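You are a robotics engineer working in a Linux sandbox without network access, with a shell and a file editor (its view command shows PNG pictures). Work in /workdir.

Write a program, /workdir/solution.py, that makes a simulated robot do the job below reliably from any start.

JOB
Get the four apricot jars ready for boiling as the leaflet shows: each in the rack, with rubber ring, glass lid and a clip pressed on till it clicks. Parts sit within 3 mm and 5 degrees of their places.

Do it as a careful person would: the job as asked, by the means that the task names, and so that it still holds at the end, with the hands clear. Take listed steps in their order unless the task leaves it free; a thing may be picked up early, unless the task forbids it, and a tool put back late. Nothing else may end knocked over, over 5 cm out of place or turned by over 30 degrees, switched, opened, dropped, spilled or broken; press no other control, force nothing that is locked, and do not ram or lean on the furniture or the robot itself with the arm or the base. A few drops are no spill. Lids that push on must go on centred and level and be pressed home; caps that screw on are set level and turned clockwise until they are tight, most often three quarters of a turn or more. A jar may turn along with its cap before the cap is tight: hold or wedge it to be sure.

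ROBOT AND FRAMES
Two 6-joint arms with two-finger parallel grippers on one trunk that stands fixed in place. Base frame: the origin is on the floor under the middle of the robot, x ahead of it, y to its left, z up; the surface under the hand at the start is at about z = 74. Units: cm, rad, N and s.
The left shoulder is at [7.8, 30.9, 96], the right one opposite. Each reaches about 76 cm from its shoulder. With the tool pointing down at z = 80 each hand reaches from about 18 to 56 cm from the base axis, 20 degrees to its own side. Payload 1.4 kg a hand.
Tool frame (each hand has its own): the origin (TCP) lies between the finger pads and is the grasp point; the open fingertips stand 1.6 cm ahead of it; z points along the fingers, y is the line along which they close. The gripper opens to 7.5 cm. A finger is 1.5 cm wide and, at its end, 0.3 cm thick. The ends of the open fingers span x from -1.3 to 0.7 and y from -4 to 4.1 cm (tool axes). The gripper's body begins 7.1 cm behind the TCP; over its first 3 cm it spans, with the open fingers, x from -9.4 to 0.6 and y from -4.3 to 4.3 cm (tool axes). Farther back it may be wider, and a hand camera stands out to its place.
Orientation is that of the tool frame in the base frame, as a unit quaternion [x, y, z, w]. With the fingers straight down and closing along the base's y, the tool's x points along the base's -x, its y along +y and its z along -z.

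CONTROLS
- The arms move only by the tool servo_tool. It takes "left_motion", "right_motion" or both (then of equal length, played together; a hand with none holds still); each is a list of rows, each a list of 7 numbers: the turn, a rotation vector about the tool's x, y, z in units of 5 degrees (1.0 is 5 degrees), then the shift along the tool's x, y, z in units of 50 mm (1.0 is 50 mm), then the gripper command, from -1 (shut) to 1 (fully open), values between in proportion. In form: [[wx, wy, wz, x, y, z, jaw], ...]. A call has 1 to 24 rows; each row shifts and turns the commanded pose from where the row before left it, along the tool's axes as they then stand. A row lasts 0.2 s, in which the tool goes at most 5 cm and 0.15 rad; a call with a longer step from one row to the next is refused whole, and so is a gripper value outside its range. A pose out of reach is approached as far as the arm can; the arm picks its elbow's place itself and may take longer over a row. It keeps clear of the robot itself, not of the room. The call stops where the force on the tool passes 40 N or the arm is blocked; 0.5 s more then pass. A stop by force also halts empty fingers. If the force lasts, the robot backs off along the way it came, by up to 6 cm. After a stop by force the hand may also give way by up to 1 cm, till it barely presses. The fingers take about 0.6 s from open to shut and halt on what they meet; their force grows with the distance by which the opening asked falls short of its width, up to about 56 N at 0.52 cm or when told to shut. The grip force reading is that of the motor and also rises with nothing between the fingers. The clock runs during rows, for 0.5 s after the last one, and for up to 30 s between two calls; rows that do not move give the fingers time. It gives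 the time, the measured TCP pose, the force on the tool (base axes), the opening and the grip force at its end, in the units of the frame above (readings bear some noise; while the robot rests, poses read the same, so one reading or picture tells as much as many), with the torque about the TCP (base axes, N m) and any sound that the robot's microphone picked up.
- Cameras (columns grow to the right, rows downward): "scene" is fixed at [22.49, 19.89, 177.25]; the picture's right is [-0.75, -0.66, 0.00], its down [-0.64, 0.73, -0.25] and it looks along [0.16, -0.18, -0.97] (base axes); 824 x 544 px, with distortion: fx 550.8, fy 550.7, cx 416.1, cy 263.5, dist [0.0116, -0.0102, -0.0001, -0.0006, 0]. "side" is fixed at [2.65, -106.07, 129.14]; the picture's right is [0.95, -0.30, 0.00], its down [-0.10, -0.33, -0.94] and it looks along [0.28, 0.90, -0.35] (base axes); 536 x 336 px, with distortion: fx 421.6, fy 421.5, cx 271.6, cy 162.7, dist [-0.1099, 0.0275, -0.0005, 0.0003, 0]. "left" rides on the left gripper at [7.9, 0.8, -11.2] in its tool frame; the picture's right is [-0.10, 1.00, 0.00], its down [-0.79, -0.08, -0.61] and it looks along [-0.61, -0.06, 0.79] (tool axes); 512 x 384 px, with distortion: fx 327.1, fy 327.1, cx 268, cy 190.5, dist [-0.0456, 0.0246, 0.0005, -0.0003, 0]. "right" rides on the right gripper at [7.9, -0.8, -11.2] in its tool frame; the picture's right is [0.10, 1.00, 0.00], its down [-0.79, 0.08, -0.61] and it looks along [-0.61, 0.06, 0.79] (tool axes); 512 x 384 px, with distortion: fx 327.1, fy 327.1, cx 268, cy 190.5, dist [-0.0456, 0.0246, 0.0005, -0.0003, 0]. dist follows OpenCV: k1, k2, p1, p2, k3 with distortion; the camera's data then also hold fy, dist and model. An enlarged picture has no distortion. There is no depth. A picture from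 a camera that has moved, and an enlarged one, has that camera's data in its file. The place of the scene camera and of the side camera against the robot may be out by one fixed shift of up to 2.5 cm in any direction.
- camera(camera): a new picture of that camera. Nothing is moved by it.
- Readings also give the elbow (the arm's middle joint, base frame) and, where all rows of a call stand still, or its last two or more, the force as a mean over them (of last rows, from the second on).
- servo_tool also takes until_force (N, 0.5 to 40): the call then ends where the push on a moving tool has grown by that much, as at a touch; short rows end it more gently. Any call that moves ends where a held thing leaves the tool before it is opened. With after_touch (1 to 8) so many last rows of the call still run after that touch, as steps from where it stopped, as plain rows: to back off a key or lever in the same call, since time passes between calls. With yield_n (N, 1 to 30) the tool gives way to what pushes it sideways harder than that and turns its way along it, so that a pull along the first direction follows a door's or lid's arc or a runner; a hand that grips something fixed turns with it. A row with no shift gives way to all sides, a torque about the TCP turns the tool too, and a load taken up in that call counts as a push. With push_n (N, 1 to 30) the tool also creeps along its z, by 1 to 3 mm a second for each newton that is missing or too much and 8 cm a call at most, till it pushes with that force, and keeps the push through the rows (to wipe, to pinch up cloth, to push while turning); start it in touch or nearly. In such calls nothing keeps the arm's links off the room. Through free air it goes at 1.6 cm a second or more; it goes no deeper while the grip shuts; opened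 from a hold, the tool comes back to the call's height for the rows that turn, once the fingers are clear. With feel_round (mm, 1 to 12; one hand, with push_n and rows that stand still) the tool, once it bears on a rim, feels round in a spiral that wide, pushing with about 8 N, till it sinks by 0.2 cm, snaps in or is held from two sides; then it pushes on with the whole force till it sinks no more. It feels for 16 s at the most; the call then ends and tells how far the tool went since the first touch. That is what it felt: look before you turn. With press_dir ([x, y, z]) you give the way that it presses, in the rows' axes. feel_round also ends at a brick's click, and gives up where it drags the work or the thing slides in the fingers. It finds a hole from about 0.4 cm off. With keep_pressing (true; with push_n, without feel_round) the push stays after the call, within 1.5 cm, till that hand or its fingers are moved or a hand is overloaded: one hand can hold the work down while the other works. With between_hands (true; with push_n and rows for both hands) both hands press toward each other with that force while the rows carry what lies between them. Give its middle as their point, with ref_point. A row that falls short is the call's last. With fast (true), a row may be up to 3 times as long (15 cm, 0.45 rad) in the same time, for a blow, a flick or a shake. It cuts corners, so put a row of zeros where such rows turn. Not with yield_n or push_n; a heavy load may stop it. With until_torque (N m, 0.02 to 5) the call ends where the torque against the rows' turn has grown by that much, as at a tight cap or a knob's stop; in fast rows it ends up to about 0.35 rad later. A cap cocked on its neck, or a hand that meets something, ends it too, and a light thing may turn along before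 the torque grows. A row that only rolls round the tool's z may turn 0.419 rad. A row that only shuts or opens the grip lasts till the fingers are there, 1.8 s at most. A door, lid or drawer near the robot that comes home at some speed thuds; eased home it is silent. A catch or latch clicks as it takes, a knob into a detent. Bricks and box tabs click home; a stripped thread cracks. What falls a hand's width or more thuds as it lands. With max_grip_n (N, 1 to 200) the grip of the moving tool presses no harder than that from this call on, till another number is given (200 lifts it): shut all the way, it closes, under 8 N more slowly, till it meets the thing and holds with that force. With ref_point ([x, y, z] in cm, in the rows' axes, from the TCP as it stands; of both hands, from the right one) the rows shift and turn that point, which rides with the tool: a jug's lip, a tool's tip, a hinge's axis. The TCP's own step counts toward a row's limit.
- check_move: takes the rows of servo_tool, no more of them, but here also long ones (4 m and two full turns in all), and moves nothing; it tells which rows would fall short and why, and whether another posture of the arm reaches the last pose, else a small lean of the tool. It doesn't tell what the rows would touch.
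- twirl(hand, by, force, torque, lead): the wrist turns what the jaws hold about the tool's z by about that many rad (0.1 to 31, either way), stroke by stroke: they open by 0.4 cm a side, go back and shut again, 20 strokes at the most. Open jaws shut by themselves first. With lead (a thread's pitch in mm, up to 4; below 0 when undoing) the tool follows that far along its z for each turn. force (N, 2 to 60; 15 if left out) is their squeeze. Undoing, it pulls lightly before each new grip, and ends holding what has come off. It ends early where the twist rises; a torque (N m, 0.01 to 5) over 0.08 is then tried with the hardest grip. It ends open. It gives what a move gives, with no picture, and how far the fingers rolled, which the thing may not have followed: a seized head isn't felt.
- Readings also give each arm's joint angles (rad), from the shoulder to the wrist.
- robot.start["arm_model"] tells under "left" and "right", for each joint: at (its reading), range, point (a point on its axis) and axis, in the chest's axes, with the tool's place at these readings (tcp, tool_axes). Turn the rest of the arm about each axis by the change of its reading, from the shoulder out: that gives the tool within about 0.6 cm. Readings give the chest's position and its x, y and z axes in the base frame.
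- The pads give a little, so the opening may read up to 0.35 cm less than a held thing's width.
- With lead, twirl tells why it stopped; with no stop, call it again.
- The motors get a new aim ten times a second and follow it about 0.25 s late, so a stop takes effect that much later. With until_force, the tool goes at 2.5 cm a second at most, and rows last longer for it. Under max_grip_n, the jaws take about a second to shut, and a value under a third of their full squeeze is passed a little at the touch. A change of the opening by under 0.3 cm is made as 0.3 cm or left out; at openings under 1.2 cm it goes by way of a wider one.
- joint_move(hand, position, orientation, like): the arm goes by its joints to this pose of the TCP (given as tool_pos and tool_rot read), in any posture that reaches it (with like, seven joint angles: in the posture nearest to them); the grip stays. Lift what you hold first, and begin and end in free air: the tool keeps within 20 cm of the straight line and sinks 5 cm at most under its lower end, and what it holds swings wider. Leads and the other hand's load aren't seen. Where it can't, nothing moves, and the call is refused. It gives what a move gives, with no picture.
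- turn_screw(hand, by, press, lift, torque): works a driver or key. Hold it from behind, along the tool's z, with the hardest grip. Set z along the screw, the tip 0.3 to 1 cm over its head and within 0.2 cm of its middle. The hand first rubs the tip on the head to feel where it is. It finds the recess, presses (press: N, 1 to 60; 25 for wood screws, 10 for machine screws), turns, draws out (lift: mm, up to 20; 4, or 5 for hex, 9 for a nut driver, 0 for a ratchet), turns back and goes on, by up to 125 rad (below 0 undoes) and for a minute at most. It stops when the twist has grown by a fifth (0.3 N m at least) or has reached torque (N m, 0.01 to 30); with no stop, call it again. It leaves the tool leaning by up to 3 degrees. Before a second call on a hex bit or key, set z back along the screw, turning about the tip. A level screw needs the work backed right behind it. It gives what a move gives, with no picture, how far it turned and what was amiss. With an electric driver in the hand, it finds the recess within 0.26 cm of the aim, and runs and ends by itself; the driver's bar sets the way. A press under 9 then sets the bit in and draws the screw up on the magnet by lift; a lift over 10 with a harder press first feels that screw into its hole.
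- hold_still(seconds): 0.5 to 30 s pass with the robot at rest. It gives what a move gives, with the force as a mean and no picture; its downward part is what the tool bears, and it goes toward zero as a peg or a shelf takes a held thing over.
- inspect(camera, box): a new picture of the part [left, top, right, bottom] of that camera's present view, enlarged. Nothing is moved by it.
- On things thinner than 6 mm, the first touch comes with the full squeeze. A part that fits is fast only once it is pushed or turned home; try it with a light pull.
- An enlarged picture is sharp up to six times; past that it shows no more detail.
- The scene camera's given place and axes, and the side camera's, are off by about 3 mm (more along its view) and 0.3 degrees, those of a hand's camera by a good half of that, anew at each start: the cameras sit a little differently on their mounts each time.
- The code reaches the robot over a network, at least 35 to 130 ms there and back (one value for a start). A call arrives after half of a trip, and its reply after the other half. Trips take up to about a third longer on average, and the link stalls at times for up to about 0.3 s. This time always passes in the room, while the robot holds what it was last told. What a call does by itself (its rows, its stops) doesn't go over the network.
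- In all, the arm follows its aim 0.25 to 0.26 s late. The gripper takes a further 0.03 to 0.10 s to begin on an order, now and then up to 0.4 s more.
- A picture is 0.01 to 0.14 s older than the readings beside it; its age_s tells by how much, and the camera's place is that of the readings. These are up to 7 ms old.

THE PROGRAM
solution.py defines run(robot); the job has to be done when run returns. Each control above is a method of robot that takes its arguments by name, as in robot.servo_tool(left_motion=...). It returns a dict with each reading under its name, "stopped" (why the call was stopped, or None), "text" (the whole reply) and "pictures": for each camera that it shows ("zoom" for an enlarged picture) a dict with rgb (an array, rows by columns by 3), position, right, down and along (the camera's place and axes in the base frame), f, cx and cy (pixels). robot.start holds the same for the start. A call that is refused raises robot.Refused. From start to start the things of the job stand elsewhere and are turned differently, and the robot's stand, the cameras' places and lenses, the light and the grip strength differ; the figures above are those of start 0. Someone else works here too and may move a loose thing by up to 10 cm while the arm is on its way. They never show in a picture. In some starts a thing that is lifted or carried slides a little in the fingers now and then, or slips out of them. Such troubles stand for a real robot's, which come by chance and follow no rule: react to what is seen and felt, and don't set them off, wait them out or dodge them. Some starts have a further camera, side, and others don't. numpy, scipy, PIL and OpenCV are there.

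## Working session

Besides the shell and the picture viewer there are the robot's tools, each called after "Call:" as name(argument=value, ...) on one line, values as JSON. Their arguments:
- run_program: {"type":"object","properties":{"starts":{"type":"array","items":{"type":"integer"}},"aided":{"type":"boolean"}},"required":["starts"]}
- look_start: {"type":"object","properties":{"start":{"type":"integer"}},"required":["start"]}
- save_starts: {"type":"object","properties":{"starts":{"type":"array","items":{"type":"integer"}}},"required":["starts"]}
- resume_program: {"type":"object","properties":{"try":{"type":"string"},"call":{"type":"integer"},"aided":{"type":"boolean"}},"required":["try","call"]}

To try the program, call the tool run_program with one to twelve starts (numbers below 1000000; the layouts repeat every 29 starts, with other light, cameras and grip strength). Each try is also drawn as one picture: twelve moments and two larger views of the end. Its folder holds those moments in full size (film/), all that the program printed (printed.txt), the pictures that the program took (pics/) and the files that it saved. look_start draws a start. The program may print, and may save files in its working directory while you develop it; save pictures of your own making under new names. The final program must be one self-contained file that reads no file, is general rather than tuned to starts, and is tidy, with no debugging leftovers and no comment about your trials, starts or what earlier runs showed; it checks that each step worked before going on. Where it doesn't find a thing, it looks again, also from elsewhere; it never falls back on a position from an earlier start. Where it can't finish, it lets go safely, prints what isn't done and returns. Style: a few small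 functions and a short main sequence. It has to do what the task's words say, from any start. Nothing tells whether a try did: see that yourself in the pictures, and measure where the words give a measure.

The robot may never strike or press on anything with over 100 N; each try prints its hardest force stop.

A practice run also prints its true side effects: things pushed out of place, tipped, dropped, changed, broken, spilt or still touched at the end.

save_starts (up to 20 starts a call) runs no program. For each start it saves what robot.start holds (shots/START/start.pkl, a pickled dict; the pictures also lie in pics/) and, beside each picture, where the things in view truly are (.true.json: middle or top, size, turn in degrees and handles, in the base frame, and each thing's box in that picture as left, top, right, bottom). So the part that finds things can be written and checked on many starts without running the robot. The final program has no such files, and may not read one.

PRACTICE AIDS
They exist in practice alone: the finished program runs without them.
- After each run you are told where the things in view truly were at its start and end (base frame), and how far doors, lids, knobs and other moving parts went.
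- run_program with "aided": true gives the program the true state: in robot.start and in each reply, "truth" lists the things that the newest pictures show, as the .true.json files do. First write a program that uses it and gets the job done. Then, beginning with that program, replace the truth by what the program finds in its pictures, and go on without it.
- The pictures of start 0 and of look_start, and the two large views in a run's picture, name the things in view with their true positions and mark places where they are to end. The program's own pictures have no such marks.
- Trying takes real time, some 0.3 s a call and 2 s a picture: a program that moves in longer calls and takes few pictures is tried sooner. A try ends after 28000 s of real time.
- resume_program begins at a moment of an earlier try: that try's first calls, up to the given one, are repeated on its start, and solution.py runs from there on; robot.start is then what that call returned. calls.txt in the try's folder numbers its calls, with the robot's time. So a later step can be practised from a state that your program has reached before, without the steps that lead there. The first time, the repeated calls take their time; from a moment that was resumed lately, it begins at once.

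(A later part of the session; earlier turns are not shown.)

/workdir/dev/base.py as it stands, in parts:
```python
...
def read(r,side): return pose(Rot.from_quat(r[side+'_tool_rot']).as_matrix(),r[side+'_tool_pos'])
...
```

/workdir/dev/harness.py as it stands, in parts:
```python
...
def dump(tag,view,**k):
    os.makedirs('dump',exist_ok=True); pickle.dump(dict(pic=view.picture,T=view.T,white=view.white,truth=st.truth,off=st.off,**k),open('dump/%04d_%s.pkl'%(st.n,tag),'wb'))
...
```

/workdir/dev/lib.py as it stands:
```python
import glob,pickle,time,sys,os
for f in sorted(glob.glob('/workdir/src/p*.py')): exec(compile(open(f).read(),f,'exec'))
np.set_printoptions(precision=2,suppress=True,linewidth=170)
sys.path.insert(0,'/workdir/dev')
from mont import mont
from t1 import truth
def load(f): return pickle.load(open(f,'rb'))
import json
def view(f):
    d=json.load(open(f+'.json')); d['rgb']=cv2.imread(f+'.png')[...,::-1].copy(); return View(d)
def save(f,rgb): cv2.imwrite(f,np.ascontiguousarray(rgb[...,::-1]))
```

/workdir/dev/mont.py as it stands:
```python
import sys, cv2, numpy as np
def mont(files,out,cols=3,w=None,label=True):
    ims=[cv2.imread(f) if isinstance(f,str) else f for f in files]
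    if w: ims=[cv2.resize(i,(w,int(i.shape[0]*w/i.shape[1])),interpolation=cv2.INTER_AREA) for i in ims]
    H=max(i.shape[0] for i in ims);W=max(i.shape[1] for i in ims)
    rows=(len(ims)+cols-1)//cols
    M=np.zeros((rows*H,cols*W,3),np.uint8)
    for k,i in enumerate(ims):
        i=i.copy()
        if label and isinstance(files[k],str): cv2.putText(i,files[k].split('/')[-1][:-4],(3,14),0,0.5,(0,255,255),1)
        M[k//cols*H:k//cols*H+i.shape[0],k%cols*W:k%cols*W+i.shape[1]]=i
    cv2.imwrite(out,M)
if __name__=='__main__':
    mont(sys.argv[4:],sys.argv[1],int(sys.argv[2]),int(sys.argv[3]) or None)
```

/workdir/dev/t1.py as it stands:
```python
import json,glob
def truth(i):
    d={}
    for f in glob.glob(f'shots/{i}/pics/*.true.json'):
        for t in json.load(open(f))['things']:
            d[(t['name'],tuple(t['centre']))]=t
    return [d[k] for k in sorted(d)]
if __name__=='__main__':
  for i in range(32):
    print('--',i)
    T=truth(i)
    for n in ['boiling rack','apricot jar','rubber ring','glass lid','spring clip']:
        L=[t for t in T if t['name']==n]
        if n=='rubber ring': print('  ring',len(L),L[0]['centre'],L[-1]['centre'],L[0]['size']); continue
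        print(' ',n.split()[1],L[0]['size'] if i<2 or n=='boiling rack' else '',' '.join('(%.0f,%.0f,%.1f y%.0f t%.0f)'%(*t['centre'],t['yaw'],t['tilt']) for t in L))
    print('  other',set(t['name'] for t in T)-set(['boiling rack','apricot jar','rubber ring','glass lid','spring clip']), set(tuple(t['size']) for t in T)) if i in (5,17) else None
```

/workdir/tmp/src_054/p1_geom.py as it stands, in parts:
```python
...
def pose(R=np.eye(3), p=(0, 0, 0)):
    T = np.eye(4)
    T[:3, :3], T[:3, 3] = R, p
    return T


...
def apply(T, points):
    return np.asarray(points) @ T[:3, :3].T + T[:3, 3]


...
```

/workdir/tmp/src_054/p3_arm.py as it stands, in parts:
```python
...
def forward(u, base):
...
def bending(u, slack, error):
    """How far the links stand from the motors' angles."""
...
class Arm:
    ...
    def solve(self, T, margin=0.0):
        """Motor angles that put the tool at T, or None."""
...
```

```bash
cd /workdir && sed -n '/^ 97[0-9] PLAN/,$p' runs/054_start111/log.txt | grep -v " f \|rack\|SURVEY\| id " | cut -c1-135 | sed -n 1,75p
```

```text
 973 PLAN clip 1 right [ 45.3 -30.2  74.8] tilt 89 yaw -28 lean 31 r4.4 t 1355 cpu 95
 976   see approach   clip s0.64 d [-0.13 -0.36 -0.34] r2 tilt 91.0 err [-0.43 -0.32 -0.35] T 90 
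 983   see pick       clip s0.59 d [-0.07  0.04  0.02] r0 tilt 91.2 err [-0.5  -0.28 -0.34] T 90 
 991   lowered miss [0.03 0.08 0.14] [ 0.8 -0.2 -0. ] F [-0.9, 0.6, 0.8]
 992   hold right 0.77 miss [0.17 0.06 0.19]
 994   load clip #0 s0.52 (0.52) w0.77 d [ 0.15 -0.36 -0.05] r [-0.  0.  0.] tilt 90.9 err [-0.64 -0.13 -0.4 ] T 89
 994   handover [39.11  5.9  99.36] yaw 83 lean 90 take lean 0.43
 997   load clip #0 s0.46 (0.46) w0.77 d [-0.04 -0.02  0.07] r [ 0. -0. -0.] tilt 0.3 err [ 0.13  0.17 -0.36] T 1
1001   see hand_over  clip s0.59 d [ 0.03 -0.25  0.38] r3 tilt 3.5 err [ 0.2  -0.21 -0.17] T 1 
1005   see hand_over  clip s0.56 d [0.18 0.   0.23] r1 tilt 3.1 err [ 0.28 -0.2   0.05] T 1 
1008   lowered miss [-0.06  0.01  0.26] [ 1.3 -0.5 -0.2] F [-1.6, 1.4, -0.1]
1009   hold left 6.54 miss [-0.07 -0.01  0.26]
1015   load clip #0 s0.48 (0.48) w6.54 d [ 0.05 -0.04 -0.02] r [-1.  1.  1.] tilt 9.2 err [ 0.23 -0.37 -0.3 ] T 9
1016   see true_seat  lid  s0.51 d [ 0.4  -0.09 -0.14] r4 tilt 1.7 err [ 0.23 -0.15 -0.14] T 0 
1016   seat d [ 0.4  -0.09 -0.14]
1023   load clip #0 s0.42 (0.42) w6.54 d [-0.03 -0.    0.03] r [-0.  0. -0.] tilt 4.3 err [-0.23 -0.4  -0.35] T 4
1024   see true_seat  lid  s0.42 d [-0.03 -0.13 -0.22] r1 tilt 0.3 err [-0.2  -0.2  -0.22] T 0 
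1024   seat d [-0.03 -0.13 -0.22]
1029   slip False [-0.88  0.13 -1.95] [2.5 2.8 0.3] F [-2.1, 1.2, 4.1]
1033   load clip #0 s0.45 (0.45) w6.54 d [-0.    0.    0.01] r [-0.  0.  0.] tilt 3.6 err [-0.   -0.41 -0.22] T 3
1034   see true_seat  lid  s0.44 d [ 0.58 -0.36  0.11] r10 tilt 9.0 err [ 0.01 -0.22 -0.19] T 9 
1034 TROUBLE/PRINT the seat for a clip is not where it was
1037   load clip #0 s0.51 (0.51) w6.54 d [ 0.06  0.01 -0.08] r [ 0. -1. -0.] tilt 11.9 err [ 0.23 -0.25 -0.23] T 11
1050 NUDGE lid [37.63 19.07 84.06] tilt 8.9 uphill 166 ('left', 'yaw -103 lean 12')
1054   see approach   lid  s0.48 d [ 0.22 -0.35 -0.67] r3 tilt 10.8 err [ 0.06 -0.25 -0.33] T 9 
1059   lowered miss [-0.04 -0.04 -0.14] [ 0.3 -0.   0.1] F [0.0, 0.6, 0.2]
1066   see approach   lid  s0.50 d [-0.54  0.03 -0.07] r5 tilt 7.5 err [-0.08 -0.22 -0.4 ] T 6 
1066 NUDGE lid [37.31 18.76 83.32] tilt 7.5 uphill -172 ('left', 'yaw -79 lean 16')
1069   see approach   lid  s0.43 d [0.1  0.05 0.1 ] r4 tilt 7.0 err [ 0.02 -0.17 -0.31] T 6 
1074   lowered miss [ 0.19 -0.1  -0.14] [ 0.5 -0.6 -0.2] F [-1.7, 0.7, 0.2]
1081   see approach   lid  s0.40 d [-0.08  0.01 -0.17] r10 tilt 0.9 err [ 0.35 -0.27 -0.17] T 0 
1081 PLAN clip 1 left [31.   1.4 76.1] tilt 1 yaw 46 lean 26 r8.6 to [37.2 19.1 84. ] yaw -98 lean 26 t 1515 cpu 102
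1085   see approach   clip s0.57 d [-0.02 -0.07  0.22] r1 tilt 0.6 err [-0.15  0.02  0.13] T 0 
1090   see pick       clip s0.59 d [ 0.25 -0.27  0.08] r1 tilt 0.9 err [ 0.1  -0.24  0.21] T 0 
1096   lowered miss [-0.02 -0.04 -0.11] [ 0.8 -0.3 -0.2] F [-0.1, -1.2, -0.2]
1097   hold left 6.54 miss [-0.02 -0.09 -0.11]
1101   load clip #0 s0.52 (0.52) w6.54 d [ 0.03 -0.01  0.03] r [1. 1. 1.] tilt 6.9 err [ 0.05 -0.33 -0.35] T 7
1102   see true_seat  lid  s0.48 d [-0.13 -0.31 -0.31] r2 tilt 1.6 err [ 0.1  -0.27 -0.31] T 0 
1102   seat d [-0.13 -0.31 -0.31]
1107   load clip #0 s0.45 (0.45) w6.54 d [-0.05 -0.    0.07] r [-0.  0. -0.] tilt 3.0 err [-0.03 -0.49 -0.35] T 3
1108   see true_seat  lid  s0.42 d [-0.17 -0.33 -0.25] r1 tilt 0.2 err [ 0.06 -0.29 -0.25] T 0 
1108   seat d [-0.17 -0.33 -0.25]
1113   slip True [-0.01  0.01 -1.02] [ 0.3  0.1 -0.4] F [-1.1, -0.5, 3.5]
1115     bear 8 [-0.06  0.17  0.01] [-0.3, -0.4, 8.0]
1116     bear 8 [-0.08  0.17  0.01] [-0.9, -0.3, 8.1]
1117     bear 8 [-0.12  0.2  -0.01] [-0.5, 0.2, 8.2]
1118     bear 8 [-0.2   0.21 -0.05] [-0.6, 1.2, 8.8]
1119     bear 8 [-0.24  0.17 -0.06] [-0.2, 0.9, 9.1]
1120     bear 8 [-0.31  0.45 -1.18] [-0.7, -0.4, 5.1]
1121     bear 8 [-0.34  0.36 -1.16] [-1.0, 0.4, 3.4]
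1122     bear 8 [-0.31  0.35 -1.15] [0.5, -0.6, 4.6]
1123     bear 5 [-0.31  0.28 -1.07] [0.5, 0.2, -0.9]
1129   load clip #0 s0.45 (0.45) w6.54 d [-0.01  0.   -0.03] r [-0. -1.  0.] tilt 4.0 err [ 0.08 -0.46 -0.33] T 3
1130   see true_seat  lid  s0.43 d [-0.15 -0.23 -0.23] r3 tilt 0.2 err [ 0.08 -0.18 -0.23] T 0 
1130   seat d [-0.15 -0.23 -0.23]
1134   slip False [ 0.15 -0.09 -2.16] [ 1.3  1.1 -0. ] F [-3.6, 0.3, 9.2]
1139   load clip #0 s0.46 (0.46) w6.54 d [ 0.01  0.01 -0.02] r [ 0.  0. -0.] tilt 2.9 err [ 0.13 -0.4  -0.32] T 2
1140   see true_seat  lid  s0.44 d [ 0.01 -0.19 -0.24] r2 tilt 0.4 err [ 0.24 -0.15 -0.24] T 0 
1140   seat d [ 0.01 -0.19 -0.24]
1142   slip False [ 0.1  -0.05 -2.19] [1.  1.2 0. ] F [-3.2, 1.0, 9.5]
1146   load clip #0 s0.46 (0.46) w6.54 d [ 0.01 -0.01 -0.01] r [-0. -1. -0.] tilt 3.4 err [-0.23 -0.28 -0.38] T 3
1147   see true_seat  lid  s0.42 d [-0.44 -0.01 -0.22] r1 tilt 0.6 err [-0.21  0.03 -0.22] T 0 
1147   seat d [-0.44 -0.01 -0.22]
1153   slip True [-1.16  0.24 -1.89] [1.4 1.4 0. ] F [0.7, -1.0, 4.0]
1155     bear 8 [0.06 0.02 0.01] [-1.8, 0.6, 8.0]
1156     bear 8 [ 0.06  0.02 -0.  ] [-2.5, 0.6, 9.1]
1157     bear 8 [ 0.08  0.13 -0.01] [0.2, 0.4, 10.1]
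1158     bear 8 [ 0.07  0.1  -0.03] [-1.7, 1.1, 10.4]
1159     bear 8 [ 0.07  0.05 -0.05] [-2.4, 1.1, 11.0]
1160     bear 8 [ 0.1   0.09 -0.05] [-2.1, 0.2, 12.3]
1161     bear 8 [ 0.06  0.03 -0.05] [-1.3, -0.1, 10.9]
1162     bear 8 [ 0.07  0.07 -0.08] [-1.4, -0.6, 12.1]
1163     bear 5 [0.11 0.07 0.  ] [-2.4, -0.1, 4.3]
1169   load clip #0 s0.45 (0.45) w6.54 d [-0.02 -0.   -0.02] r [-0.  0.  0.] tilt 2.0 err [-0.06 -0.36 -0.26] T 2
1170   see true_seat  lid  s0.31 d [ 1.11 -0.55 -0.43] r6 tilt 6.0 err [ 0.04 -0.31 -0.83] T 18 
```

```bash
cd /workdir && sed -n '/^1016   seat/,/^1034/p;/^1123 /,/^1155/p' runs/054_start111/log.txt | sed 's/ cmd .*\] F/ F/; s/  */ /g' | cut -c1-150; dev/py -c "
from lib import *
np.set_printoptions(precision=3)
room,off=load('/workdir/runs/054_start111/cp/1081.pkl'); e=room.left.error; print(e[:6],e[6:11],e[11:17],e[17:])"
```

```text
1016 seat d [ 0.4 -0.09 -0.14]
1017 f go n2 want [ 8. 32. -36. 23. 23. -1.] short [-7. -3. 6. -9. 5. -5.] p [37.64 19.62 90.29] F [-3.5, -0.5, 0.1]
1018 f stroke n4 want [ 0. 110. 0. -51. 19. 7.] short [-1. 7. -0. 0. 4. -2.] p [37.83 19.36 87.21] F [-1.8, -0.2, 0.1]
1019 f trim n1 want [ 0. 0. 0. 15. 6. -1.] short [-1. -0. 0. 3. 3. 4.] p [37.83 19.34 87.22] F [0.2, -0.1, 0.2]
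1020 f trim n1 want [0. 0. 0. 4. 4. 1.] short [-1. -0. -0. -7. 3. 1.] p [37.57 19.38 87.2 ] F [-2.3, 0.4, -0.2]
1021 f trim n1 want [ 0. 0. 0. -20. 4. 1.] short [-1. -0. -0. -8. -3. -4.] p [37.53 19.3 87.22] F [-1.6, -0.3, 0.5]
1022 f trim n1 want [ 0. 0. 0. -8. -1. 1.] short [-1. 0. -0. 2. -0. 1.] p [37.79 19.3 87.24] F [-1.6, -0.2, 0.5]
1023 load clip #0 s0.42 (0.42) w6.54 d [-0.03 -0. 0.03] r [-0. 0. -0.] tilt 4.3 err [-0.23 -0.4 -0.35] T 4
1024 see true_seat lid s0.42 d [-0.03 -0.13 -0.22] r1 tilt 0.3 err [-0.2 -0.2 -0.22] T 0 
1024 seat d [-0.03 -0.13 -0.22]
1025 f go n2 want [-12. -41. 20. 21. -18. -5.] short [-10. -10. 8. -1. -3. -8.] p [37.68 19.68 87.86] F [2.7, -0.4, 0.7]
1026 f stroke n2 want [ 0. 58. 0. 0. 27. 10.] short [-0. -3. 1. -1. 3. 2.] p [37.15 19.43 86.21] F [-0.7, -0.1, 0.3]
1027 f trim n1 want [ 0. 0. 0. -14. 4. 2.] short [-0. -0. 1. 1. -3. -6.] p [37.27 19.3 86.26] F [-0.9, -0.7, 0.8]
1028 f trim n1 want [ 0. 0. 0. 15. -5. -9.] short [-0. -0. -0. 2. 2. 1.] p [37.24 19.39 86.23] F [-0.5, 0.1, 0.5]
1029 f stroke n3 want [ 0. 56. 0. -39. 5. 6.] short [-0. 20. 3. 23. -3. -6.] p [38.16 19.15 85.25] F [-2.1, 1.2, 4.1]
1029 slip False [-0.88 0.13 -1.95] [2.5 2.8 0.3] F [-2.1, 1.2, 4.1]
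1030 f stroke n2 want [ 0. -70. 0. 37. 0. 0.] short [-0. 2. 1. 3. -3. -3.] p [38.28 19.08 87.38] F [0.5, 0.4, -0.6]
1031 f go n2 want [-18. -51. 19. 25. -37. -30.] short [-9. -2. -2. 9. -1. -3.] p [37.52 19.48 88.23] F [3.6, 1.7, 0.1]
1032 f stroke n2 want [ 0. 53. 0. -20. 17. 6.] short [-0. -6. -1. 1. -0. 1.] p [37.22 19.3 86.58] F [-2.0, 0.4, 0.3]
1033 load clip #0 s0.45 (0.45) w6.54 d [-0. 0. 0.01] r [-0. 0. 0.] tilt 3.6 err [-0. -0.41 -0.22] T 3
1034 see true_seat lid s0.44 d [ 0.58 -0.36 0.11] r10 tilt 9.0 err [ 0.01 -0.22 -0.19] T 9 
1123 bear 5 [-0.31 0.28 -1.07] [0.5, 0.2, -0.9]
1124 f stroke n3 want [ 0. -140. 0. 68. 0. 0.] short [-0. -3. 0. -6. 5. -2.] p [36.6 19.5 87.61] F [0.3, -0.4, -1.2]
1125 f stroke n1 want [ 0. 21. 0. -42. 20. -9.] short [ -0. -12. 1. 2. 5. -1.] p [37.07 19.2 86.84] F [-0.6, 1.1, 1.5]
1126 f trim n1 want [ 0. 0. 0. -1. 6. -0.] short [-0. 0. -1. 7. 5. 8.] p [37.22 19.17 86.86] F [-1.6, 0.1, 0.9]
1127 f trim n1 want [ 0. 0. 0. 19. 6. 13.] short [-1. 0. 0. 3. -4. -1.] p [37.14 19.03 86.89] F [0.1, -0.1, -0.3]
1128 f trim n1 want [ 0. 0. 0. 3. -6. -1.] short [-0. 0. -0. -1. 3. -2.] p [37.06 19.16 86.86] F [-0.9, 0.5, 0.2]
1129 load clip #0 s0.45 (0.45) w6.54 d [-0.01 0. -0.03] r [-0. -1. 0.] tilt 4.0 err [ 0.08 -0.46 -0.33] T 3
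1130 see true_seat lid s0.43 d [-0.15 -0.23 -0.23] r3 tilt 0.2 err [ 0.08 -0.18 -0.23] T 0 
1130 seat d [-0.15 -0.23 -0.23]
1131 f go n2 want [-17. -52. -1. 18. -37. -20.] short [-5. 2. 3. -8. 2. -0.] p [37.01 19.62 88.33] F [0.2, 0.0, -2.4]
1132 f stroke n2 want [ 0. 61. 0. -33. 24. 11.] short [-0. -6. 1. -8. -2. -3.] p [36.82 19.25 86.55] F [0.3, 0.1, -0.1]
1133 f trim n1 want [ 0. 0. 0. -9. -5. -7.] short [ 0. 0. -0. -2. 2. 1.] p [36.96 19.29 86.55] F [-0.5, 0.8, -0.3]
1134 f stroke n3 want [ 0. 54. 0. -17. 0. 6.] short [ -0. 27. 5. -15. -1. 1.] p [36.94 19.28 85.86] F [-3.6, 0.3, 9.2]
1134 slip False [ 0.15 -0.09 -2.16] [ 1.3 1.1 -0. ] F [-3.6, 0.3, 9.2]
1135 f stroke n2 want [ 0. -65. 0. 34. 0. 0.] short [ 0. -12. 1. 5. 0. -4.] p [37.01 19.27 87.36] F [1.4, 0.2, -1.3]
1136 f stroke n1 want [ 0. 10. 0. -19. 6. -10.] short [ -0. -12. -0. -4. 2. -6.] p [36.92 19.28 86.82] F [-1.9, 0.6, 0.5]
1137 f trim n1 want [ 0. 0. 0. -9. 3. -5.] short [-0. -0. 1. 0. -5. -3.] p [37.14 19.11 86.89] F [-0.6, 0.6, 0.5]
1138 f trim n1 want [ 0. 0. 0. 14. -7. -3.] short [-0. -0. -1. 1. -1. -1.] p [37.1 19.19 86.86] F [-1.5, -0.3, 0.1]
1139 load clip #0 s0.46 (0.46) w6.54 d [ 0.01 0.01 -0.02] r [ 0. 0. -0.] tilt 2.9 err [ 0.13 -0.4 -0.32] T 2
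1140 see true_seat lid s0.44 d [ 0.01 -0.19 -0.24] r2 tilt 0.4 err [ 0.24 -0.15 -0.24] T 0 
1140 seat d [ 0.01 -0.19 -0.24]
1141 f stroke n1 want [ 0. 2. 0. -15. -5. 8.] short [-0. -5. 1. 3. -0. -1.] p [37.24 19.24 86.65] F [-1.0, 0.6, 1.2]
1142 f stroke n3 want [ 0. 58. 0. -13. -0. 0.] short [ 0. 28. 5. -13. 0. -0.] p [37.15 19.26 85.86] F [-3.2, 1.0, 9.5]
1142 slip False [ 0.1 -0.05 -2.19] [1. 1.2 0. ] F [-3.2, 1.0, 9.5]
1143 f stroke n2 want [ 0. -64. 0. 34. 0. 0.] short [-0. 1. 3. -2. 4. -1.] p [37.22 19.32 87.74] F [0.9, -0.7, -0.4]
1144 f stroke n1 want [ 0. 24. 0. -22. 9. -7.] short [-0. -6. 1. -8. 2. 4.] p [37.03 19.3 86.97] F [-1.6, 0.1, 1.2]
1145 f trim n1 want [ 0. 0. 0. -9. 3. 9.] short [ 0. -0. 0. -2. -1. -7.] p [37.25 19.19 86.99] F [-1.0, 0.6, 0.6]
1146 load clip #0 s0.46 (0.46) w6.54 d [ 0.01 -0.01 -0.01] r [-0. -1. -0.] tilt 3.4 err [-0.23 -0.28 -0.38] T 3
1147 see true_seat lid s0.42 d [-0.44 -0.01 -0.22] r1 tilt 0.6 err [-0.21 0.03 -0.22] T 0 
1147 seat d [-0.44 -0.01 -0.22]
1148 f stroke n1 want [ 0. 4. 0. 37. -10. -7.] short [-0. -4. 1. -1. 2. -6.] p [36.62 19.5 86.7 ] F [-1.5, -0.5, -0.1]
1149 f stroke n3 want [ 0. 59. 0. -53. 5. -1.] short [-0. 14. 3. 30. -9. -0.] p [37.93 19.02 85.49] F [-2.8, 0.6, 5.3]
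1150 f stroke n2 want [ 0. 44. 0. 35. -10. 0.] short [ 0. 22. 14. 37. -2. 0.] p [38.54 18.96 85.15] F [-1.8, 0.1, 8.1]
1151 f trim n1 want [ 0. 0. 0. 68. -3. 0.] short [-0. 0. 8. 54. -4. 1.] p [38.51 18.95 85.35] F [-0.1, -0.4, 2.8]
1152 f trim n1 want [ 0. 0. 0. 67. -4. 1.] short [ 0. 0. 6. 51. 1. -0.] p [38.36 19.06 85.46] F [-0.2, -0.6, 3.4]
1153 f trim n1 want [ 0. 0. 0. 60. 0. -0.] short [ 0. 0. 6. 41. 0. -0.] p [38.11 19.11 85.58] F [0.7, -1.0, 4.0]
1153 slip True [-1.16 0.24 -1.89] [1.4 1.4 0. ] F [0.7, -1.0, 4.0]
1154 f stroke n1 want [ 0. 25. 0. -23. -0. 0.] short [ 0. 8. 6. 11. 1. 1.] p [38.67 19. 85.2 ] F [-3.9, 0.8, 6.9]
1155 bear 8 [0.06 0.02 0.01] [-1.8, 0.6, 8.0]
[-0.007 -0.004  0.005 -0.005 -0.014 -0.024] [-0.009 -0.008 -0.004  0.005 -0.013] [-0.003 -0.002 -0.003 -0.006 -0.001 -0.002] [-0.456 -0.779 -0.3   -0.005 -0.013 -0.002 -0.118  0.064 -0.129]
```

```bash
cd /workdir && ls runs/054_start111/ov | grep "^03[0-8]"; dev/py dev/mont.py tmp/m.png 3 450 runs/054_start111/ov/0294_* runs/054_start111/ov/0308_* runs/054_start111/ov/0342_* runs/054_start111/ov/0524_* runs/054_start111/ov/0559_* $(ls runs/054_start111/ov/02[67]*open_gap* | tail -1)
```

```text
0308_open_gap_ring.jpg
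0332_approach_ring.jpg
0342_open_gap_ring.jpg
0367_approach_ring.jpg
0378_open_gap_ring.jpg
```

View /workdir/tmp/m.png

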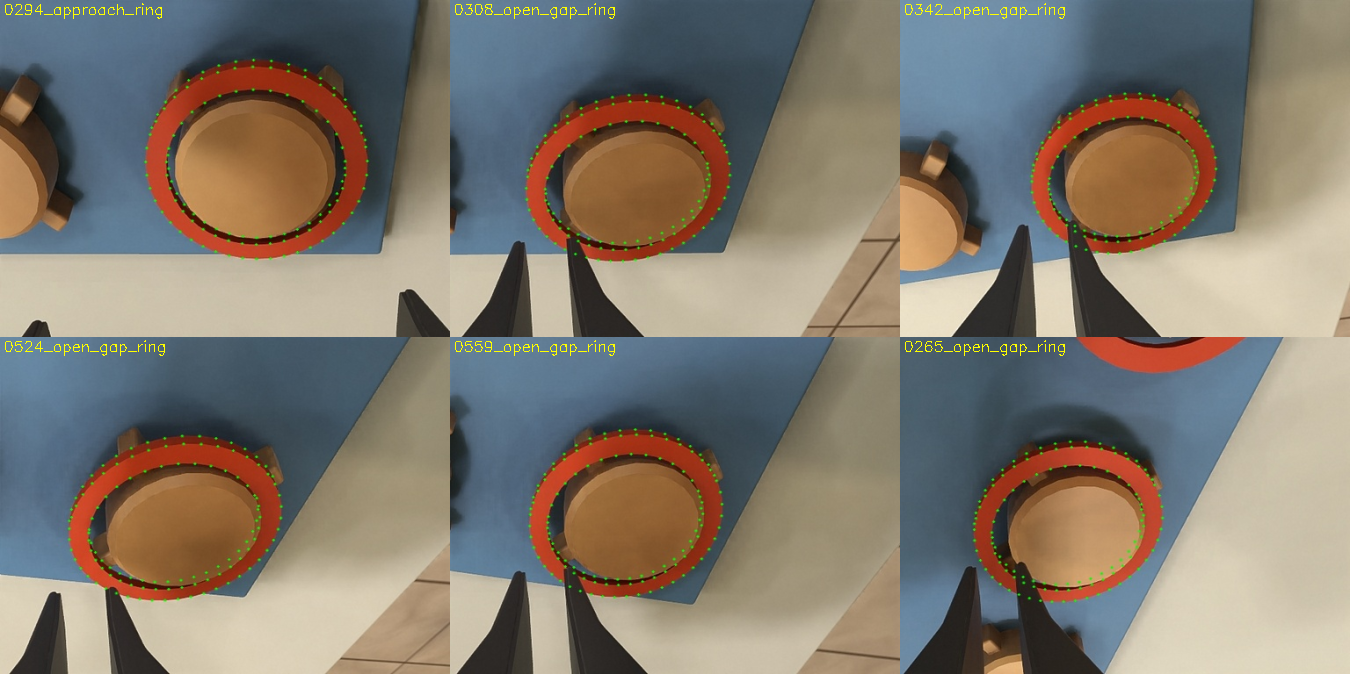

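```bash
cd /workdir && cat > tmp/a.py <<'E'
from lib import *
np.set_printoptions(precision=1,linewidth=200)
D=[]
for r in sorted(glob.glob('/workdir/runs/0[3-5]*')):
    cps=sorted(glob.glob(r+'/cp/*.pkl'),key=lambda f:int(f.split('/')[-1][:-4]))
    if not cps or 'cal left' not in open(r+'/log.txt').read(): continue
    try: room,off=load(cps[0])
    except Exception as e: continue
    for a in (room.left,room.right):
        if len(a.sightings)>=6 and len(a.error)==26 and len(a.sightings[0])==4: D.append((r[-12:],a.side,a.base,a.mount,a.sightings,a.error))
pickle.dump(D,open('/workdir/tmp/sight.pkl','wb'))
print(len(D),len({(d[0].split('start')[1],d[1]) for d in D}))
E_=np.array([d[5] for d in D])*1000
print('mean',E_.mean(0)[:17]); print('std ',E_.std(0)[:17])
for d in D[-14:]: print(d[0],d[1],d[5][11:17]*1000,d[5][6:11]*1000)
E
dev/py tmp/a.py
```

```text
68 58
mean [ 0.3 -0.6  2.5  6.1  1.7 -6.7 -2.   5.4  5.7  6.  -2.4 -2.9  0.1 -0.6 -0.5 -1.  -0.5]
std  [ 9.9  4.   7.3 42.4 27.5 34.8  4.1  6.4  5.4  5.6  7.1  0.8  1.4  1.2  1.4  1.2  1.3]
/050_start87 left [-3.  -2.4 -3.1 -0.4 -1.5  0.6] [-4.6  6.7  6.9 13.6 -1.3]
/050_start87 right [-3.2  1.3 -0.9 -0.2 -0.5  0.3] [-1.6  6.5  6.9  4.5  1.8]
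/050_start95 left [-3.7  1.9  0.6 -0.3  0.5  1.7] [ 2.8  4.3  1.4 13.5  7.1]
/050_start95 right [-1.6 -0.8 -2.4  0.3  1.4 -1.2] [ -7.   20.8  17.6  -0.8 -10.9]
054_start110 left [-2.3 -0.4 -2.5 -1.1  0.2 -2. ] [-0.5 -2.7 -1.5 14.4 -3.4]
054_start110 right [-2.8  3.5 -0.6 -3.1 -0.5 -1.1] [-14.1   9.7   7.5   2.2   4.7]
054_start111 left [-3.3 -2.1 -2.9 -6.  -1.2 -2. ] [ -9.3  -7.8  -3.6   4.5 -13.2]
054_start111 right [-3.1 -2.4  1.3 -0.3 -2.5 -1.9] [ 9.9 -4.7 -7.6 16.7 -3.7]
/054_start44 left [-2.5  0.  -0.3 -1.4 -1.2 -1.8] [-1.1 -1.1 -0.6  5.2  0.2]
/054_start44 right [-2.6  1.1 -0.1 -1.3 -1.4 -0.9] [-1.2  9.1  7.4  3.1 -2.5]
/054_start61 left [-4.2  1.3 -1.7 -4.1 -2.6 -1.5] [-3.6 -7.1 -3.6 15.5  3.3]
/054_start61 right [-2.1  2.  -0.5  0.1 -2.1 -2.8] [ -4.8  12.9  10.8   4.4 -10.8]
/054_start97 left [-2.7 -1.3 -0.4 -0.6 -2.  -1.6] [ 5.  -0.4 -1.1  5.  -1. ]
/054_start97 right [-2.1  0.3 -1.  -1.7 -1.4 -2. ] [ 0.5  7.6  5.8  8.1 -1.4]
```

```bash
cd /workdir && cat > dev/bl.py <<'E'
from lib import *
np.set_printoptions(precision=2,linewidth=200)
D=load('/workdir/tmp/sight.pkl'); seen_=set(); A=[]
def lev(u,base,p):
    P=np.array([apply(forward(u+1e-4*n,base),p) for n in np.eye(7,6)]); return (P[:6]-P[6])[:,2]/1e-4
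for name,side,base,mount,S,e in D:
    k=(name.split('start')[1],side)
    if k in seen_: continue
    seen_.add(k); L=[]
    for u,slack,seen,root in S:
        d0=bending(u,slack,e)
        def g(x):
            G=seen@forward(u+x[:6],base+x[6:9])@pose(rot(x[9:12]),x[12:15])@mount
            return np.r_[cv2.Rodrigues(G[:3,:3])[0].ravel(),G[:3,3]]
        x0=np.r_[d0,e[17:26]]; r0=g(x0); J=np.array([(g(x0+1e-5*n)-r0)/1e-5 for n in np.eye(15)]).T
        q=u+e[:6]
        L.append(dict(u=u,q=q,s=slack,y=-(r0-J@x0),J=J,root=root,l0=lev(q,base,(0,0,0)),lx=lev(q,base,(1,0,0))-lev(q,base,(0,0,0)),lz=lev(q,base,(0,0,1))-lev(q,base,(0,0,0)),mount=mount))
    A.append(L)
def design(s,feats):
    """feats(s) -> list of (vec6, per-arm sigma, has global mean)"""
    F=feats(s); M=np.array([f[0] for f in F]).T
    own=np.c_[s['J'][:,:6],s['J'][:,6:],s['J'][:,:6]@M]; sig=np.r_[[0.02,0.04,0.04,0.05,0.05,0.05],ERROR_SIZE[17:],[f[1] for f in F]]
    return own*sig, (s['J'][:,:6]@M)[:,[i for i,f in enumerate(F) if f[2]]]
def evaluate(tag,feats,show=True):
    B=[]
    for L in A:
        P=[design(s,feats) for s in L]
        O=np.concatenate([s['root']@p[0] for s,p in zip(L,P)]); Gm=np.concatenate([s['root']@p[1] for s,p in zip(L,P)]); y=np.concatenate([s['root']@s['y'] for s in L])
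        B.append((O,Gm,y,inv(O@O.T+np.eye(len(y))),L))
    n=B[0][1].shape[1]; H=sum(G.T@K@G for O,G,y,K,L in B)+np.eye(n)*1e-3; m=np.linalg.solve(H,sum(G.T@K@y for O,G,y,K,L in B)) if n else np.zeros(0)
    nll=0; E_=[]; R_=[]
    for O,G,y,K,L in B:
        r=y-G@m; nll+=0.5*r@K@r-0.5*np.linalg.slogdet(K)[1]; a=K@r
        for i,s in enumerate(L):
            sl=slice(6*i,6*i+6); w=inv(s['root'])@np.linalg.solve(K[sl,sl],a[sl]); tip=apply(inv(s['mount']),Z*1.0)
            E_.append(norm(w[3:]+np.cross(w[:3],tip))); R_.append(norm(w[:3])/DEG)
    if show: print('%-26s nll %.0f  loo tip med %.3f p90 %.3f  rot %.2f'%(tag,nll,np.median(E_),np.percentile(E_,90),np.median(R_)),'mean',m*1000)
    return nll
I=np.eye(6)
def sag(s,sg=0.01,g=False):
    u=s['u']; upper,fore,hand=np.sin(np.cumsum(u[1:4])-[0,0.24,0]); side=np.sin(u[4])*np.cos(u[1:4].sum())
    return [(I[1]*(upper-0.5),sg,g),(I[1]*(fore-1),sg,g),(I[2]*(fore-1),sg,g),(I[3]*hand,sg,g),(I[4]*side,sg,g)]
if __name__=='__main__':
    evaluate('now',lambda s: sag(s)+[(I[k]*s['s'][k],0.002,False) for k in range(6)])
    evaluate('none',lambda s: sag(s))
    evaluate('j0 only',lambda s: sag(s)+[(I[0]*s['s'][0],0.001,True)])
    evaluate('all, means',lambda s: sag(s,0.01,True)+[(I[k]*s['s'][k],0.001,True) for k in range(6)])
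    for cx in (-6,-5,-4.4,-4,-3.5,-3,-2):
        def feats(s):
            t=-(s['l0']+cx*s['lx']-10*s['lz']); w=np.tanh(t/0.5)
            return sag(s,0.005,True)+[(I[0]*s['s'][0],0.001,True)]+[(I[k]*w[k],0.002,True) for k in (3,4,5)]+[(I[k]*s['s'][k]*(1-abs(w[k])),0.001,True) for k in (3,4,5)]
        evaluate('grav cx %.1f'%cx,feats)
E
dev/py dev/bl.py
```

```text
now                        nll 5265  loo tip med 0.212 p90 0.477  rot 0.30 mean []
none                       nll 6156  loo tip med 0.230 p90 0.447  rot 0.34 mean []
j0 only                    nll 5414  loo tip med 0.198 p90 0.424  rot 0.29 mean [-2.78]
all, means                 nll 5026  loo tip med 0.185 p90 0.433  rot 0.27 mean [-1.9  22.41 27.48 10.87 -1.85 -3.26 -0.33 -1.04 -1.21 -1.37 -0.95]
grav cx -6.0               nll 5147  loo tip med 0.179 p90 0.416  rot 0.26 mean [-0.44 15.25 21.22 10.1   1.88 -3.05  1.02 -1.07 -4.77 -0.87 -2.66 -0.77]
grav cx -5.0               nll 5152  loo tip med 0.181 p90 0.417  rot 0.26 mean [ -0.4   14.49  21.53  10.44   2.26  -3.06   1.03  -0.97 -12.7   -0.62  -2.81  -0.77]
grav cx -4.4               nll 5173  loo tip med 0.183 p90 0.417  rot 0.26 mean [-0.4  14.46 21.65 10.6   1.67 -3.12  0.81 -0.66 -5.2  -0.94 -2.45 -0.8 ]
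grav cx -4.0               nll 5171  loo tip med 0.182 p90 0.417  rot 0.26 mean [-0.44 14.68 21.87 10.79  0.35 -3.08  0.55 -0.04 17.62 -1.19 -2.35 -0.79]
grav cx -3.5               nll 5158  loo tip med 0.180 p90 0.417  rot 0.26 mean [-0.54 15.68 20.92 10.32 -3.13 -3.1   0.4   1.2   6.78 -1.   -2.19 -0.83]
grav cx -3.0               nll 5152  loo tip med 0.177 p90 0.417  rot 0.27 mean [-0.6  16.51 20.61 10.09 -4.29 -3.11  0.31  1.5   4.28 -0.76 -2.14 -0.86]
grav cx -2.0               nll 5129  loo tip med 0.175 p90 0.410  rot 0.26 mean [-0.71 16.77 20.2   8.77 -5.21 -3.14  0.51  1.81  2.2  -0.49 -1.51 -0.93]
```

```bash
cd /workdir && cat > tmp/a.py <<'E'
import bl
from bl import *
def P(s):
    q=s['q']; a=np.cumsum(q[1:4]); up=26.4*np.sin(a[0]); fo=norm(FOREARM)*np.sin(a[1]-0.24)
    t=-(s['l0']-3*s['lx']-8*s['lz'])   # lever of the hand's mass about each joint
    return up,fo,t
def mk(sb=0.001,sg=1,extra=lambda s:[],b=True):
    def f(s):
        up,fo,t=P(s)
        return ([(I[1]*(up-13)/26,0.004*sg,True),(I[1]*(fo-25)/25,0.004*sg,True),(I[1]*t[3]/15,0.002*sg,True),(I[2]*(fo-25)/25,0.004*sg,True),(I[2]*t[3]/15,0.002*sg,True),(I[3]*t[3]/15,0.004*sg,True),(I[4]*t[4]/8,0.004*sg,True)]
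            +[(I[k]*s['s'][k],sb,True) for k in range(6)]+extra(s))
    return f
for sb in (0.0003,0.001,0.002): evaluate('phys sb %g'%sb,mk(sb))
for sg in (0.3,2,4): evaluate('phys sg %g'%sg,mk(0.001,sg))
evaluate('gain',mk(extra=lambda s:[(I[k]*(s['u'][k]-[0,0.3,1.7,0.7,0,0][k]),0.004,True) for k in range(6)]))
evaluate('gain2',mk(extra=lambda s:[(I[k]*(s['u'][k]-[0,0.3,1.7,0.7,0,0][k]),0.01,True) for k in range(6)]))
evaluate('sincos',mk(extra=lambda s:[(I[k]*f(s['u'][k]-[0,0.3,1.7,0.7,0,0][k]),0.005,True) for k in range(6) for f in (np.sin,lambda x:np.cos(x)-1)]))
evaluate('tanh',mk(extra=lambda s:[(I[k]*np.tanh(P(s)[2][k]/0.5),0.001,True) for k in (3,4,5)]))
E
dev/py tmp/a.py
```

```text
phys sb 0.0003             nll 5131  loo tip med 0.172 p90 0.410  rot 0.25 mean [-0.65 30.9   5.89 14.9  -3.1   8.98 -2.14 -3.26 -0.29 -0.91 -1.18 -1.42 -0.92]
phys sb 0.001              nll 5021  loo tip med 0.181 p90 0.419  rot 0.27 mean [-1.16 30.09  4.83 21.72 -1.36  8.9  -2.17 -3.3  -0.28 -1.03 -1.26 -1.4  -0.97]
phys sb 0.002              nll 5065  loo tip med 0.186 p90 0.431  rot 0.29 mean [-1.48 31.15  4.36 24.54 -0.4   8.91 -2.16 -3.31 -0.25 -1.09 -1.3  -1.39 -0.99]
phys sg 0.3                nll 5071  loo tip med 0.172 p90 0.410  rot 0.26 mean [-0.93 30.6   4.63 18.26 -1.56  8.58 -2.38 -3.3  -0.28 -1.02 -1.22 -1.42 -0.99]
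phys sg 2                  nll 5024  loo tip med 0.190 p90 0.437  rot 0.29 mean [-1.44 29.48  4.38 24.73 -0.6   8.81 -2.12 -3.29 -0.22 -1.04 -1.3  -1.39 -0.97]
phys sg 4                  nll 5069  loo tip med 0.201 p90 0.457  rot 0.31 mean [-1.89 28.69  3.41 26.84  0.16  8.69 -2.19 -3.28 -0.13 -1.04 -1.31 -1.39 -0.96]
gain                       nll 4954  loo tip med 0.185 p90 0.427  rot 0.29 mean [ 15.15  39.02   3.85  35.6    2.99  -3.87  20.07  -3.3   -0.27  -0.93  -0.88  -1.32  -1.09   1.34 -14.5    0.73  -6.61  19.61   0.59]
gain2                      nll 5094  loo tip med 0.202 p90 0.436  rot 0.30 mean [ 17.78  40.64   4.25  35.37   2.57  -3.81  20.38  -3.31  -0.23  -0.87  -0.85  -1.3   -1.09   1.45 -17.03   0.71  -7.01  19.37   0.7 ]
sincos                     nll 4909  loo tip med 0.188 p90 0.431  rot 0.28 mean [  1.79  38.59   6.4   61.68   0.73  -8.83  16.61  -3.46  -0.46  -1.07  -0.85  -1.36  -1.29   0.75  -1.59  -1.5   20.95   2.54 -11.16 -11.18  -4.63  17.32  -7.54   0.84  -0.55]
tanh                       nll 4991  loo tip med 0.181 p90 0.420  rot 0.27 mean [-1.05 30.14  4.87 21.53 -0.99  6.79 -4.65 -3.26 -0.28 -1.04 -1.29 -1.38 -0.96  0.74  0.78  3.02]
```

```bash
cd /workdir && cat > tmp/b.py <<'E'
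exec(open('/workdir/tmp/a.py').read().split('for sb in')[0])
def resid(feats):
    B=[]
    for L in A:
        Pp=[design(s,feats) for s in L]
        O=np.concatenate([s['root']@p[0] for s,p in zip(L,Pp)]); Gm=np.concatenate([s['root']@p[1] for s,p in zip(L,Pp)]); y=np.concatenate([s['root']@s['y'] for s in L])
        B.append((O,Gm,y,inv(O@O.T+np.eye(len(y))),L))
    H=sum(G.T@K@G for O,G,y,K,L in B)+np.eye(B[0][1].shape[1])*1e-3; m=np.linalg.solve(H,sum(G.T@K@y for O,G,y,K,L in B))
    out=[]
    for O,G,y,K,L in B:
        r=y-G@m; a=K@r
        for i,s in enumerate(L):
            sl=slice(6*i,6*i+6); z=np.linalg.solve(K[sl,sl],a[sl]); w=inv(s['root'])@z
            out.append((r@K@r/len(r),a[sl]@z,w,np.sqrt(np.diag(inv(s['root'].T@s['root']))),s))
    return out
o=resid(mk(0.0005,0.5))
print('chi2/dof per arm',np.percentile([x[0] for x in o],[10,50,90,100]))
print('loo chi2 per sighting',np.percentile([x[1] for x in o],[10,50,90,99]))
W=np.array([x[2] for x in o]); print('mad rot mrad, pos mm',1.48*np.median(abs(W),0)*[1000,1000,1000,10,10,10]); print('claimed',np.median([x[3] for x in o],0)*[1000,1000,1000,10,10,10])
# residual expressed as joint errors
Q=np.array([np.linalg.lstsq(x[4]['J'][:,:6],x[2],rcond=None)[0] for x in o]); print('as joints mrad',1.48*np.median(abs(Q),0)*1000); print(np.corrcoef(np.clip(Q,-.03,.03).T))
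for x in sorted(o,key=lambda x:-x[1])[:8]: print('%.0f'%x[1],x[4]['u'],x[4]['s'],x[2]*[1000,1000,1000,10,10,10],x[3]*[1000,1000,1000,10,10,10])
E
dev/py tmp/b.py; grep -n "def camera_from_holes" -A22 src/p2_rack.py
```

```text
chi2/dof per arm [0.76 1.52 4.82 5.75]
loo chi2 per sighting [  3.45  10.54  37.37 107.72]
mad rot mrad, pos mm [3.48 2.84 2.38 0.7  1.64 0.86]
claimed [1.54 1.54 1.53 0.62 0.62 0.61]
as joints mrad [2.22 3.64 7.79 7.08 3.11 3.58]
[[ 1.    0.04  0.09 -0.13  0.45  0.63]
 [ 0.04  1.   -0.3   0.11  0.06  0.06]
 [ 0.09 -0.3   1.   -0.88 -0.11  0.08]
 [-0.13  0.11 -0.88  1.    0.08 -0.09]
 [ 0.45  0.06 -0.11  0.08  1.    0.44]
 [ 0.63  0.06  0.08 -0.09  0.44  1.  ]]
125 [1.54 0.43 1.42 1.2  0.62 1.52] [ 1.  1. -1.  1.  1.  1.] [ 0.98 -7.38 -7.32  0.62 -6.73  0.94] [1.53 1.53 1.52 0.62 0.62 0.61]
124 [1.54 0.43 1.43 1.21 0.62 1.53] [ 1. -1.  1.  1.  1.  1.] [ -1.26  -3.74 -10.87   0.35  -7.95   1.71] [1.53 1.53 1.52 0.62 0.62 0.61]
113 [1.57 0.43 1.44 1.11 0.57 1.31] [ 1.  1. -1.  1.  1.  1.] [ 0.62 -6.17 -8.33  0.28 -6.9   0.39] [1.53 1.53 1.52 0.62 0.62 0.61]
110 [0.19 0.46 1.38 1.19 0.62 1.37] [ 1.  1. -1.  1.  1.  1.] [-3.23 12.27  9.78  0.98  5.45 -1.24] [1.54 1.54 1.53 0.63 0.63 0.61]
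109 [1.57 0.44 1.44 1.11 0.58 1.3 ] [ 1.  1. -1.  1.  1.  1.] [ 5.03 -7.24 -4.68 -0.2  -6.13  1.53] [1.53 1.53 1.52 0.62 0.62 0.61]
92 [ 0.33  0.79  1.12  1.2  -0.59 -1.44] [-1.  1. -1.  1. -1. -1.] [ 1.65 -7.07 -3.17 -0.63  6.11 -2.26] [1.53 1.53 1.52 0.62 0.62 0.61]
87 [-1.11  0.54  1.5   1.11 -0.33 -1.65] [-1.  1. -1.  1.  1. -1.] [-6.77  4.23  0.26  0.46 -4.87  3.41] [1.53 1.53 1.52 0.62 0.61 0.61]
78 [1.57 0.44 1.43 1.13 0.59 1.3 ] [ 1.  1. -1.  1.  1.  1.] [-0.48 -3.69 -1.71  0.59 -5.78  1.19] [1.53 1.53 1.53 0.62 0.62 0.61]
69:def camera_from_holes(view, rack, holes, pixels):
70-    """The camera pose that explains the pixels, and the weight (6 x 6) of a turn and shift in its own axes."""
71-    points = apply(rack, holes)
72-
73-    def errors(x):
74-        return (View(view.picture, view.T @ pose(rot(x[:3]), x[3:])).project(points) - pixels).ravel()
75-
76-    fit = least_squares(errors, np.zeros(6), loss="soft_l1", f_scale=0.3)
77-    return view.T @ pose(rot(fit.x[:3]), fit.x[3:]), fit.jac.T @ fit.jac / max(0.25, fit.fun.std()) ** 2
78-
79-
80-def rough_rack(view):
81-    """Middle of the densest patch of holes in a whole picture."""
82-    frame, half = shift((45, 10, PLATE)), np.array([36.0, 50.0])
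83-    dots = dark_dots(view, frame, half, density=12, roundness=0.9)
84-    if len(dots) < 30:
85-        return None
86-    tree = cKDTree(dots)
87-    dots = dots[(np.abs(tree.query(dots, 4)[0][:, 1:] - 1.6) < 0.25).all(1)]
88-    if len(dots) < 15:
89-        return None
90-    crowd = max(cKDTree(dots).query_ball_point(dots, 11), key=len)
91-    return apply(frame, np.r_[(dots[crowd].min(0) + dots[crowd].max(0)) / 2, 0])
```

```bash
cd /workdir && cat > tmp/c.py <<'E'
exec(open('/workdir/tmp/a.py').read().split('for sb in')[0])
def frames(q):
    R=np.eye(3); p=np.zeros(3); F=[pose(R,p)]
    R=rot(Z*q[0]); p=R@X*SHOULDER_OUT; F.append(pose(R,p))
    for a,l in zip(q[1:4],(Z*UPPER_ARM,FOREARM,Z*WRIST)):
        R=R@rot(Y*a); p=p+R@l; F.append(pose(R,p))
    R=R@rot(X*q[4]); F.append(pose(R,p)); R=R@rot(Z*q[5]); F.append(pose(R,p+R@HAND)); return F
def adj(T): R=T[:3,:3]; p=T[:3,3]; return np.block([[R,np.zeros((3,3))],[np.cross(np.eye(3),p)@R,R]])
for L in A:
    for s in L:
        F=frames(s['q']); C=F[-1]@s['mount']; s['K']=[adj(inv(C)@f) for f in F]; s['F']=F
s=A[0][0]; print('check',abs(s['K'][1][:,1]-s['J'][:,1]).max())
base=mk(0.0005,0.5); od=bl.design
def test(tag,cols):
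    def design(s,feats):
        a,b=od(s,feats); c=cols(s); return np.c_[a,np.array([v*sg for v,sg in c]).T],np.c_[b,np.array([v for v,sg in c]).T]
    bl.design=design; r=evaluate(tag,base,False); bl.design=od; return r
n0=evaluate('base',base)
if __name__=='__main__':
  for f in range(7):
    print('frame',f,[ '%.0f'%(test('',lambda s:[(s['K'][f][:,c],0.01 if c<3 else 0.3)])-n0) for c in range(6)])
  # flex: rotation about each axis of each frame in proportion to the gravity moment about it
  for f in range(1,6):
    def mom(s,c):
        com=apply(s['F'][-1],(-3,0,-8)); Fr=s['F'][f]; return (np.cross(com-Fr[:3,3],-Z)@Fr[:3,c])/15
    print('flex',f,['%.0f'%(test('',lambda s:[(s['K'][f][:,c]*mom(s,c),0.003)])-n0) for c in range(3)])
E
dev/py tmp/c.py
```

```text
check 0.08147621469220431
base                       nll 5096  loo tip med 0.168 p90 0.398  rot 0.25 mean [-0.7  30.26  5.37 15.13 -2.71  8.74 -2.27 -3.27 -0.3  -0.95 -1.19 -1.43 -0.95]
frame 0 ['-1178', '-1905', '1', '-0', '-7', '0']
frame 1 ['-161', '-2', '3', '-17', '0', '0']
frame 2 ['13', '0', '37', '-1', '0', '42']
frame 3 ['23', '-1', '-16', '6', '0', '36']
frame 4 ['-1', '-17', '-36', '-8', '0', '20']
frame 5 ['-1', '29', '0', '-8', '-898', '15']
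frame 6 ['18', '13', '2', '37', '36', '15']
flex 1 ['-29', '-2', '-0']
flex 2 ['-7', '-3', '-9']
flex 3 ['-3', '-60', '-6']
flex 4 ['-7', '-59', '-3']
flex 5 ['-7', '-18', '-1']
```

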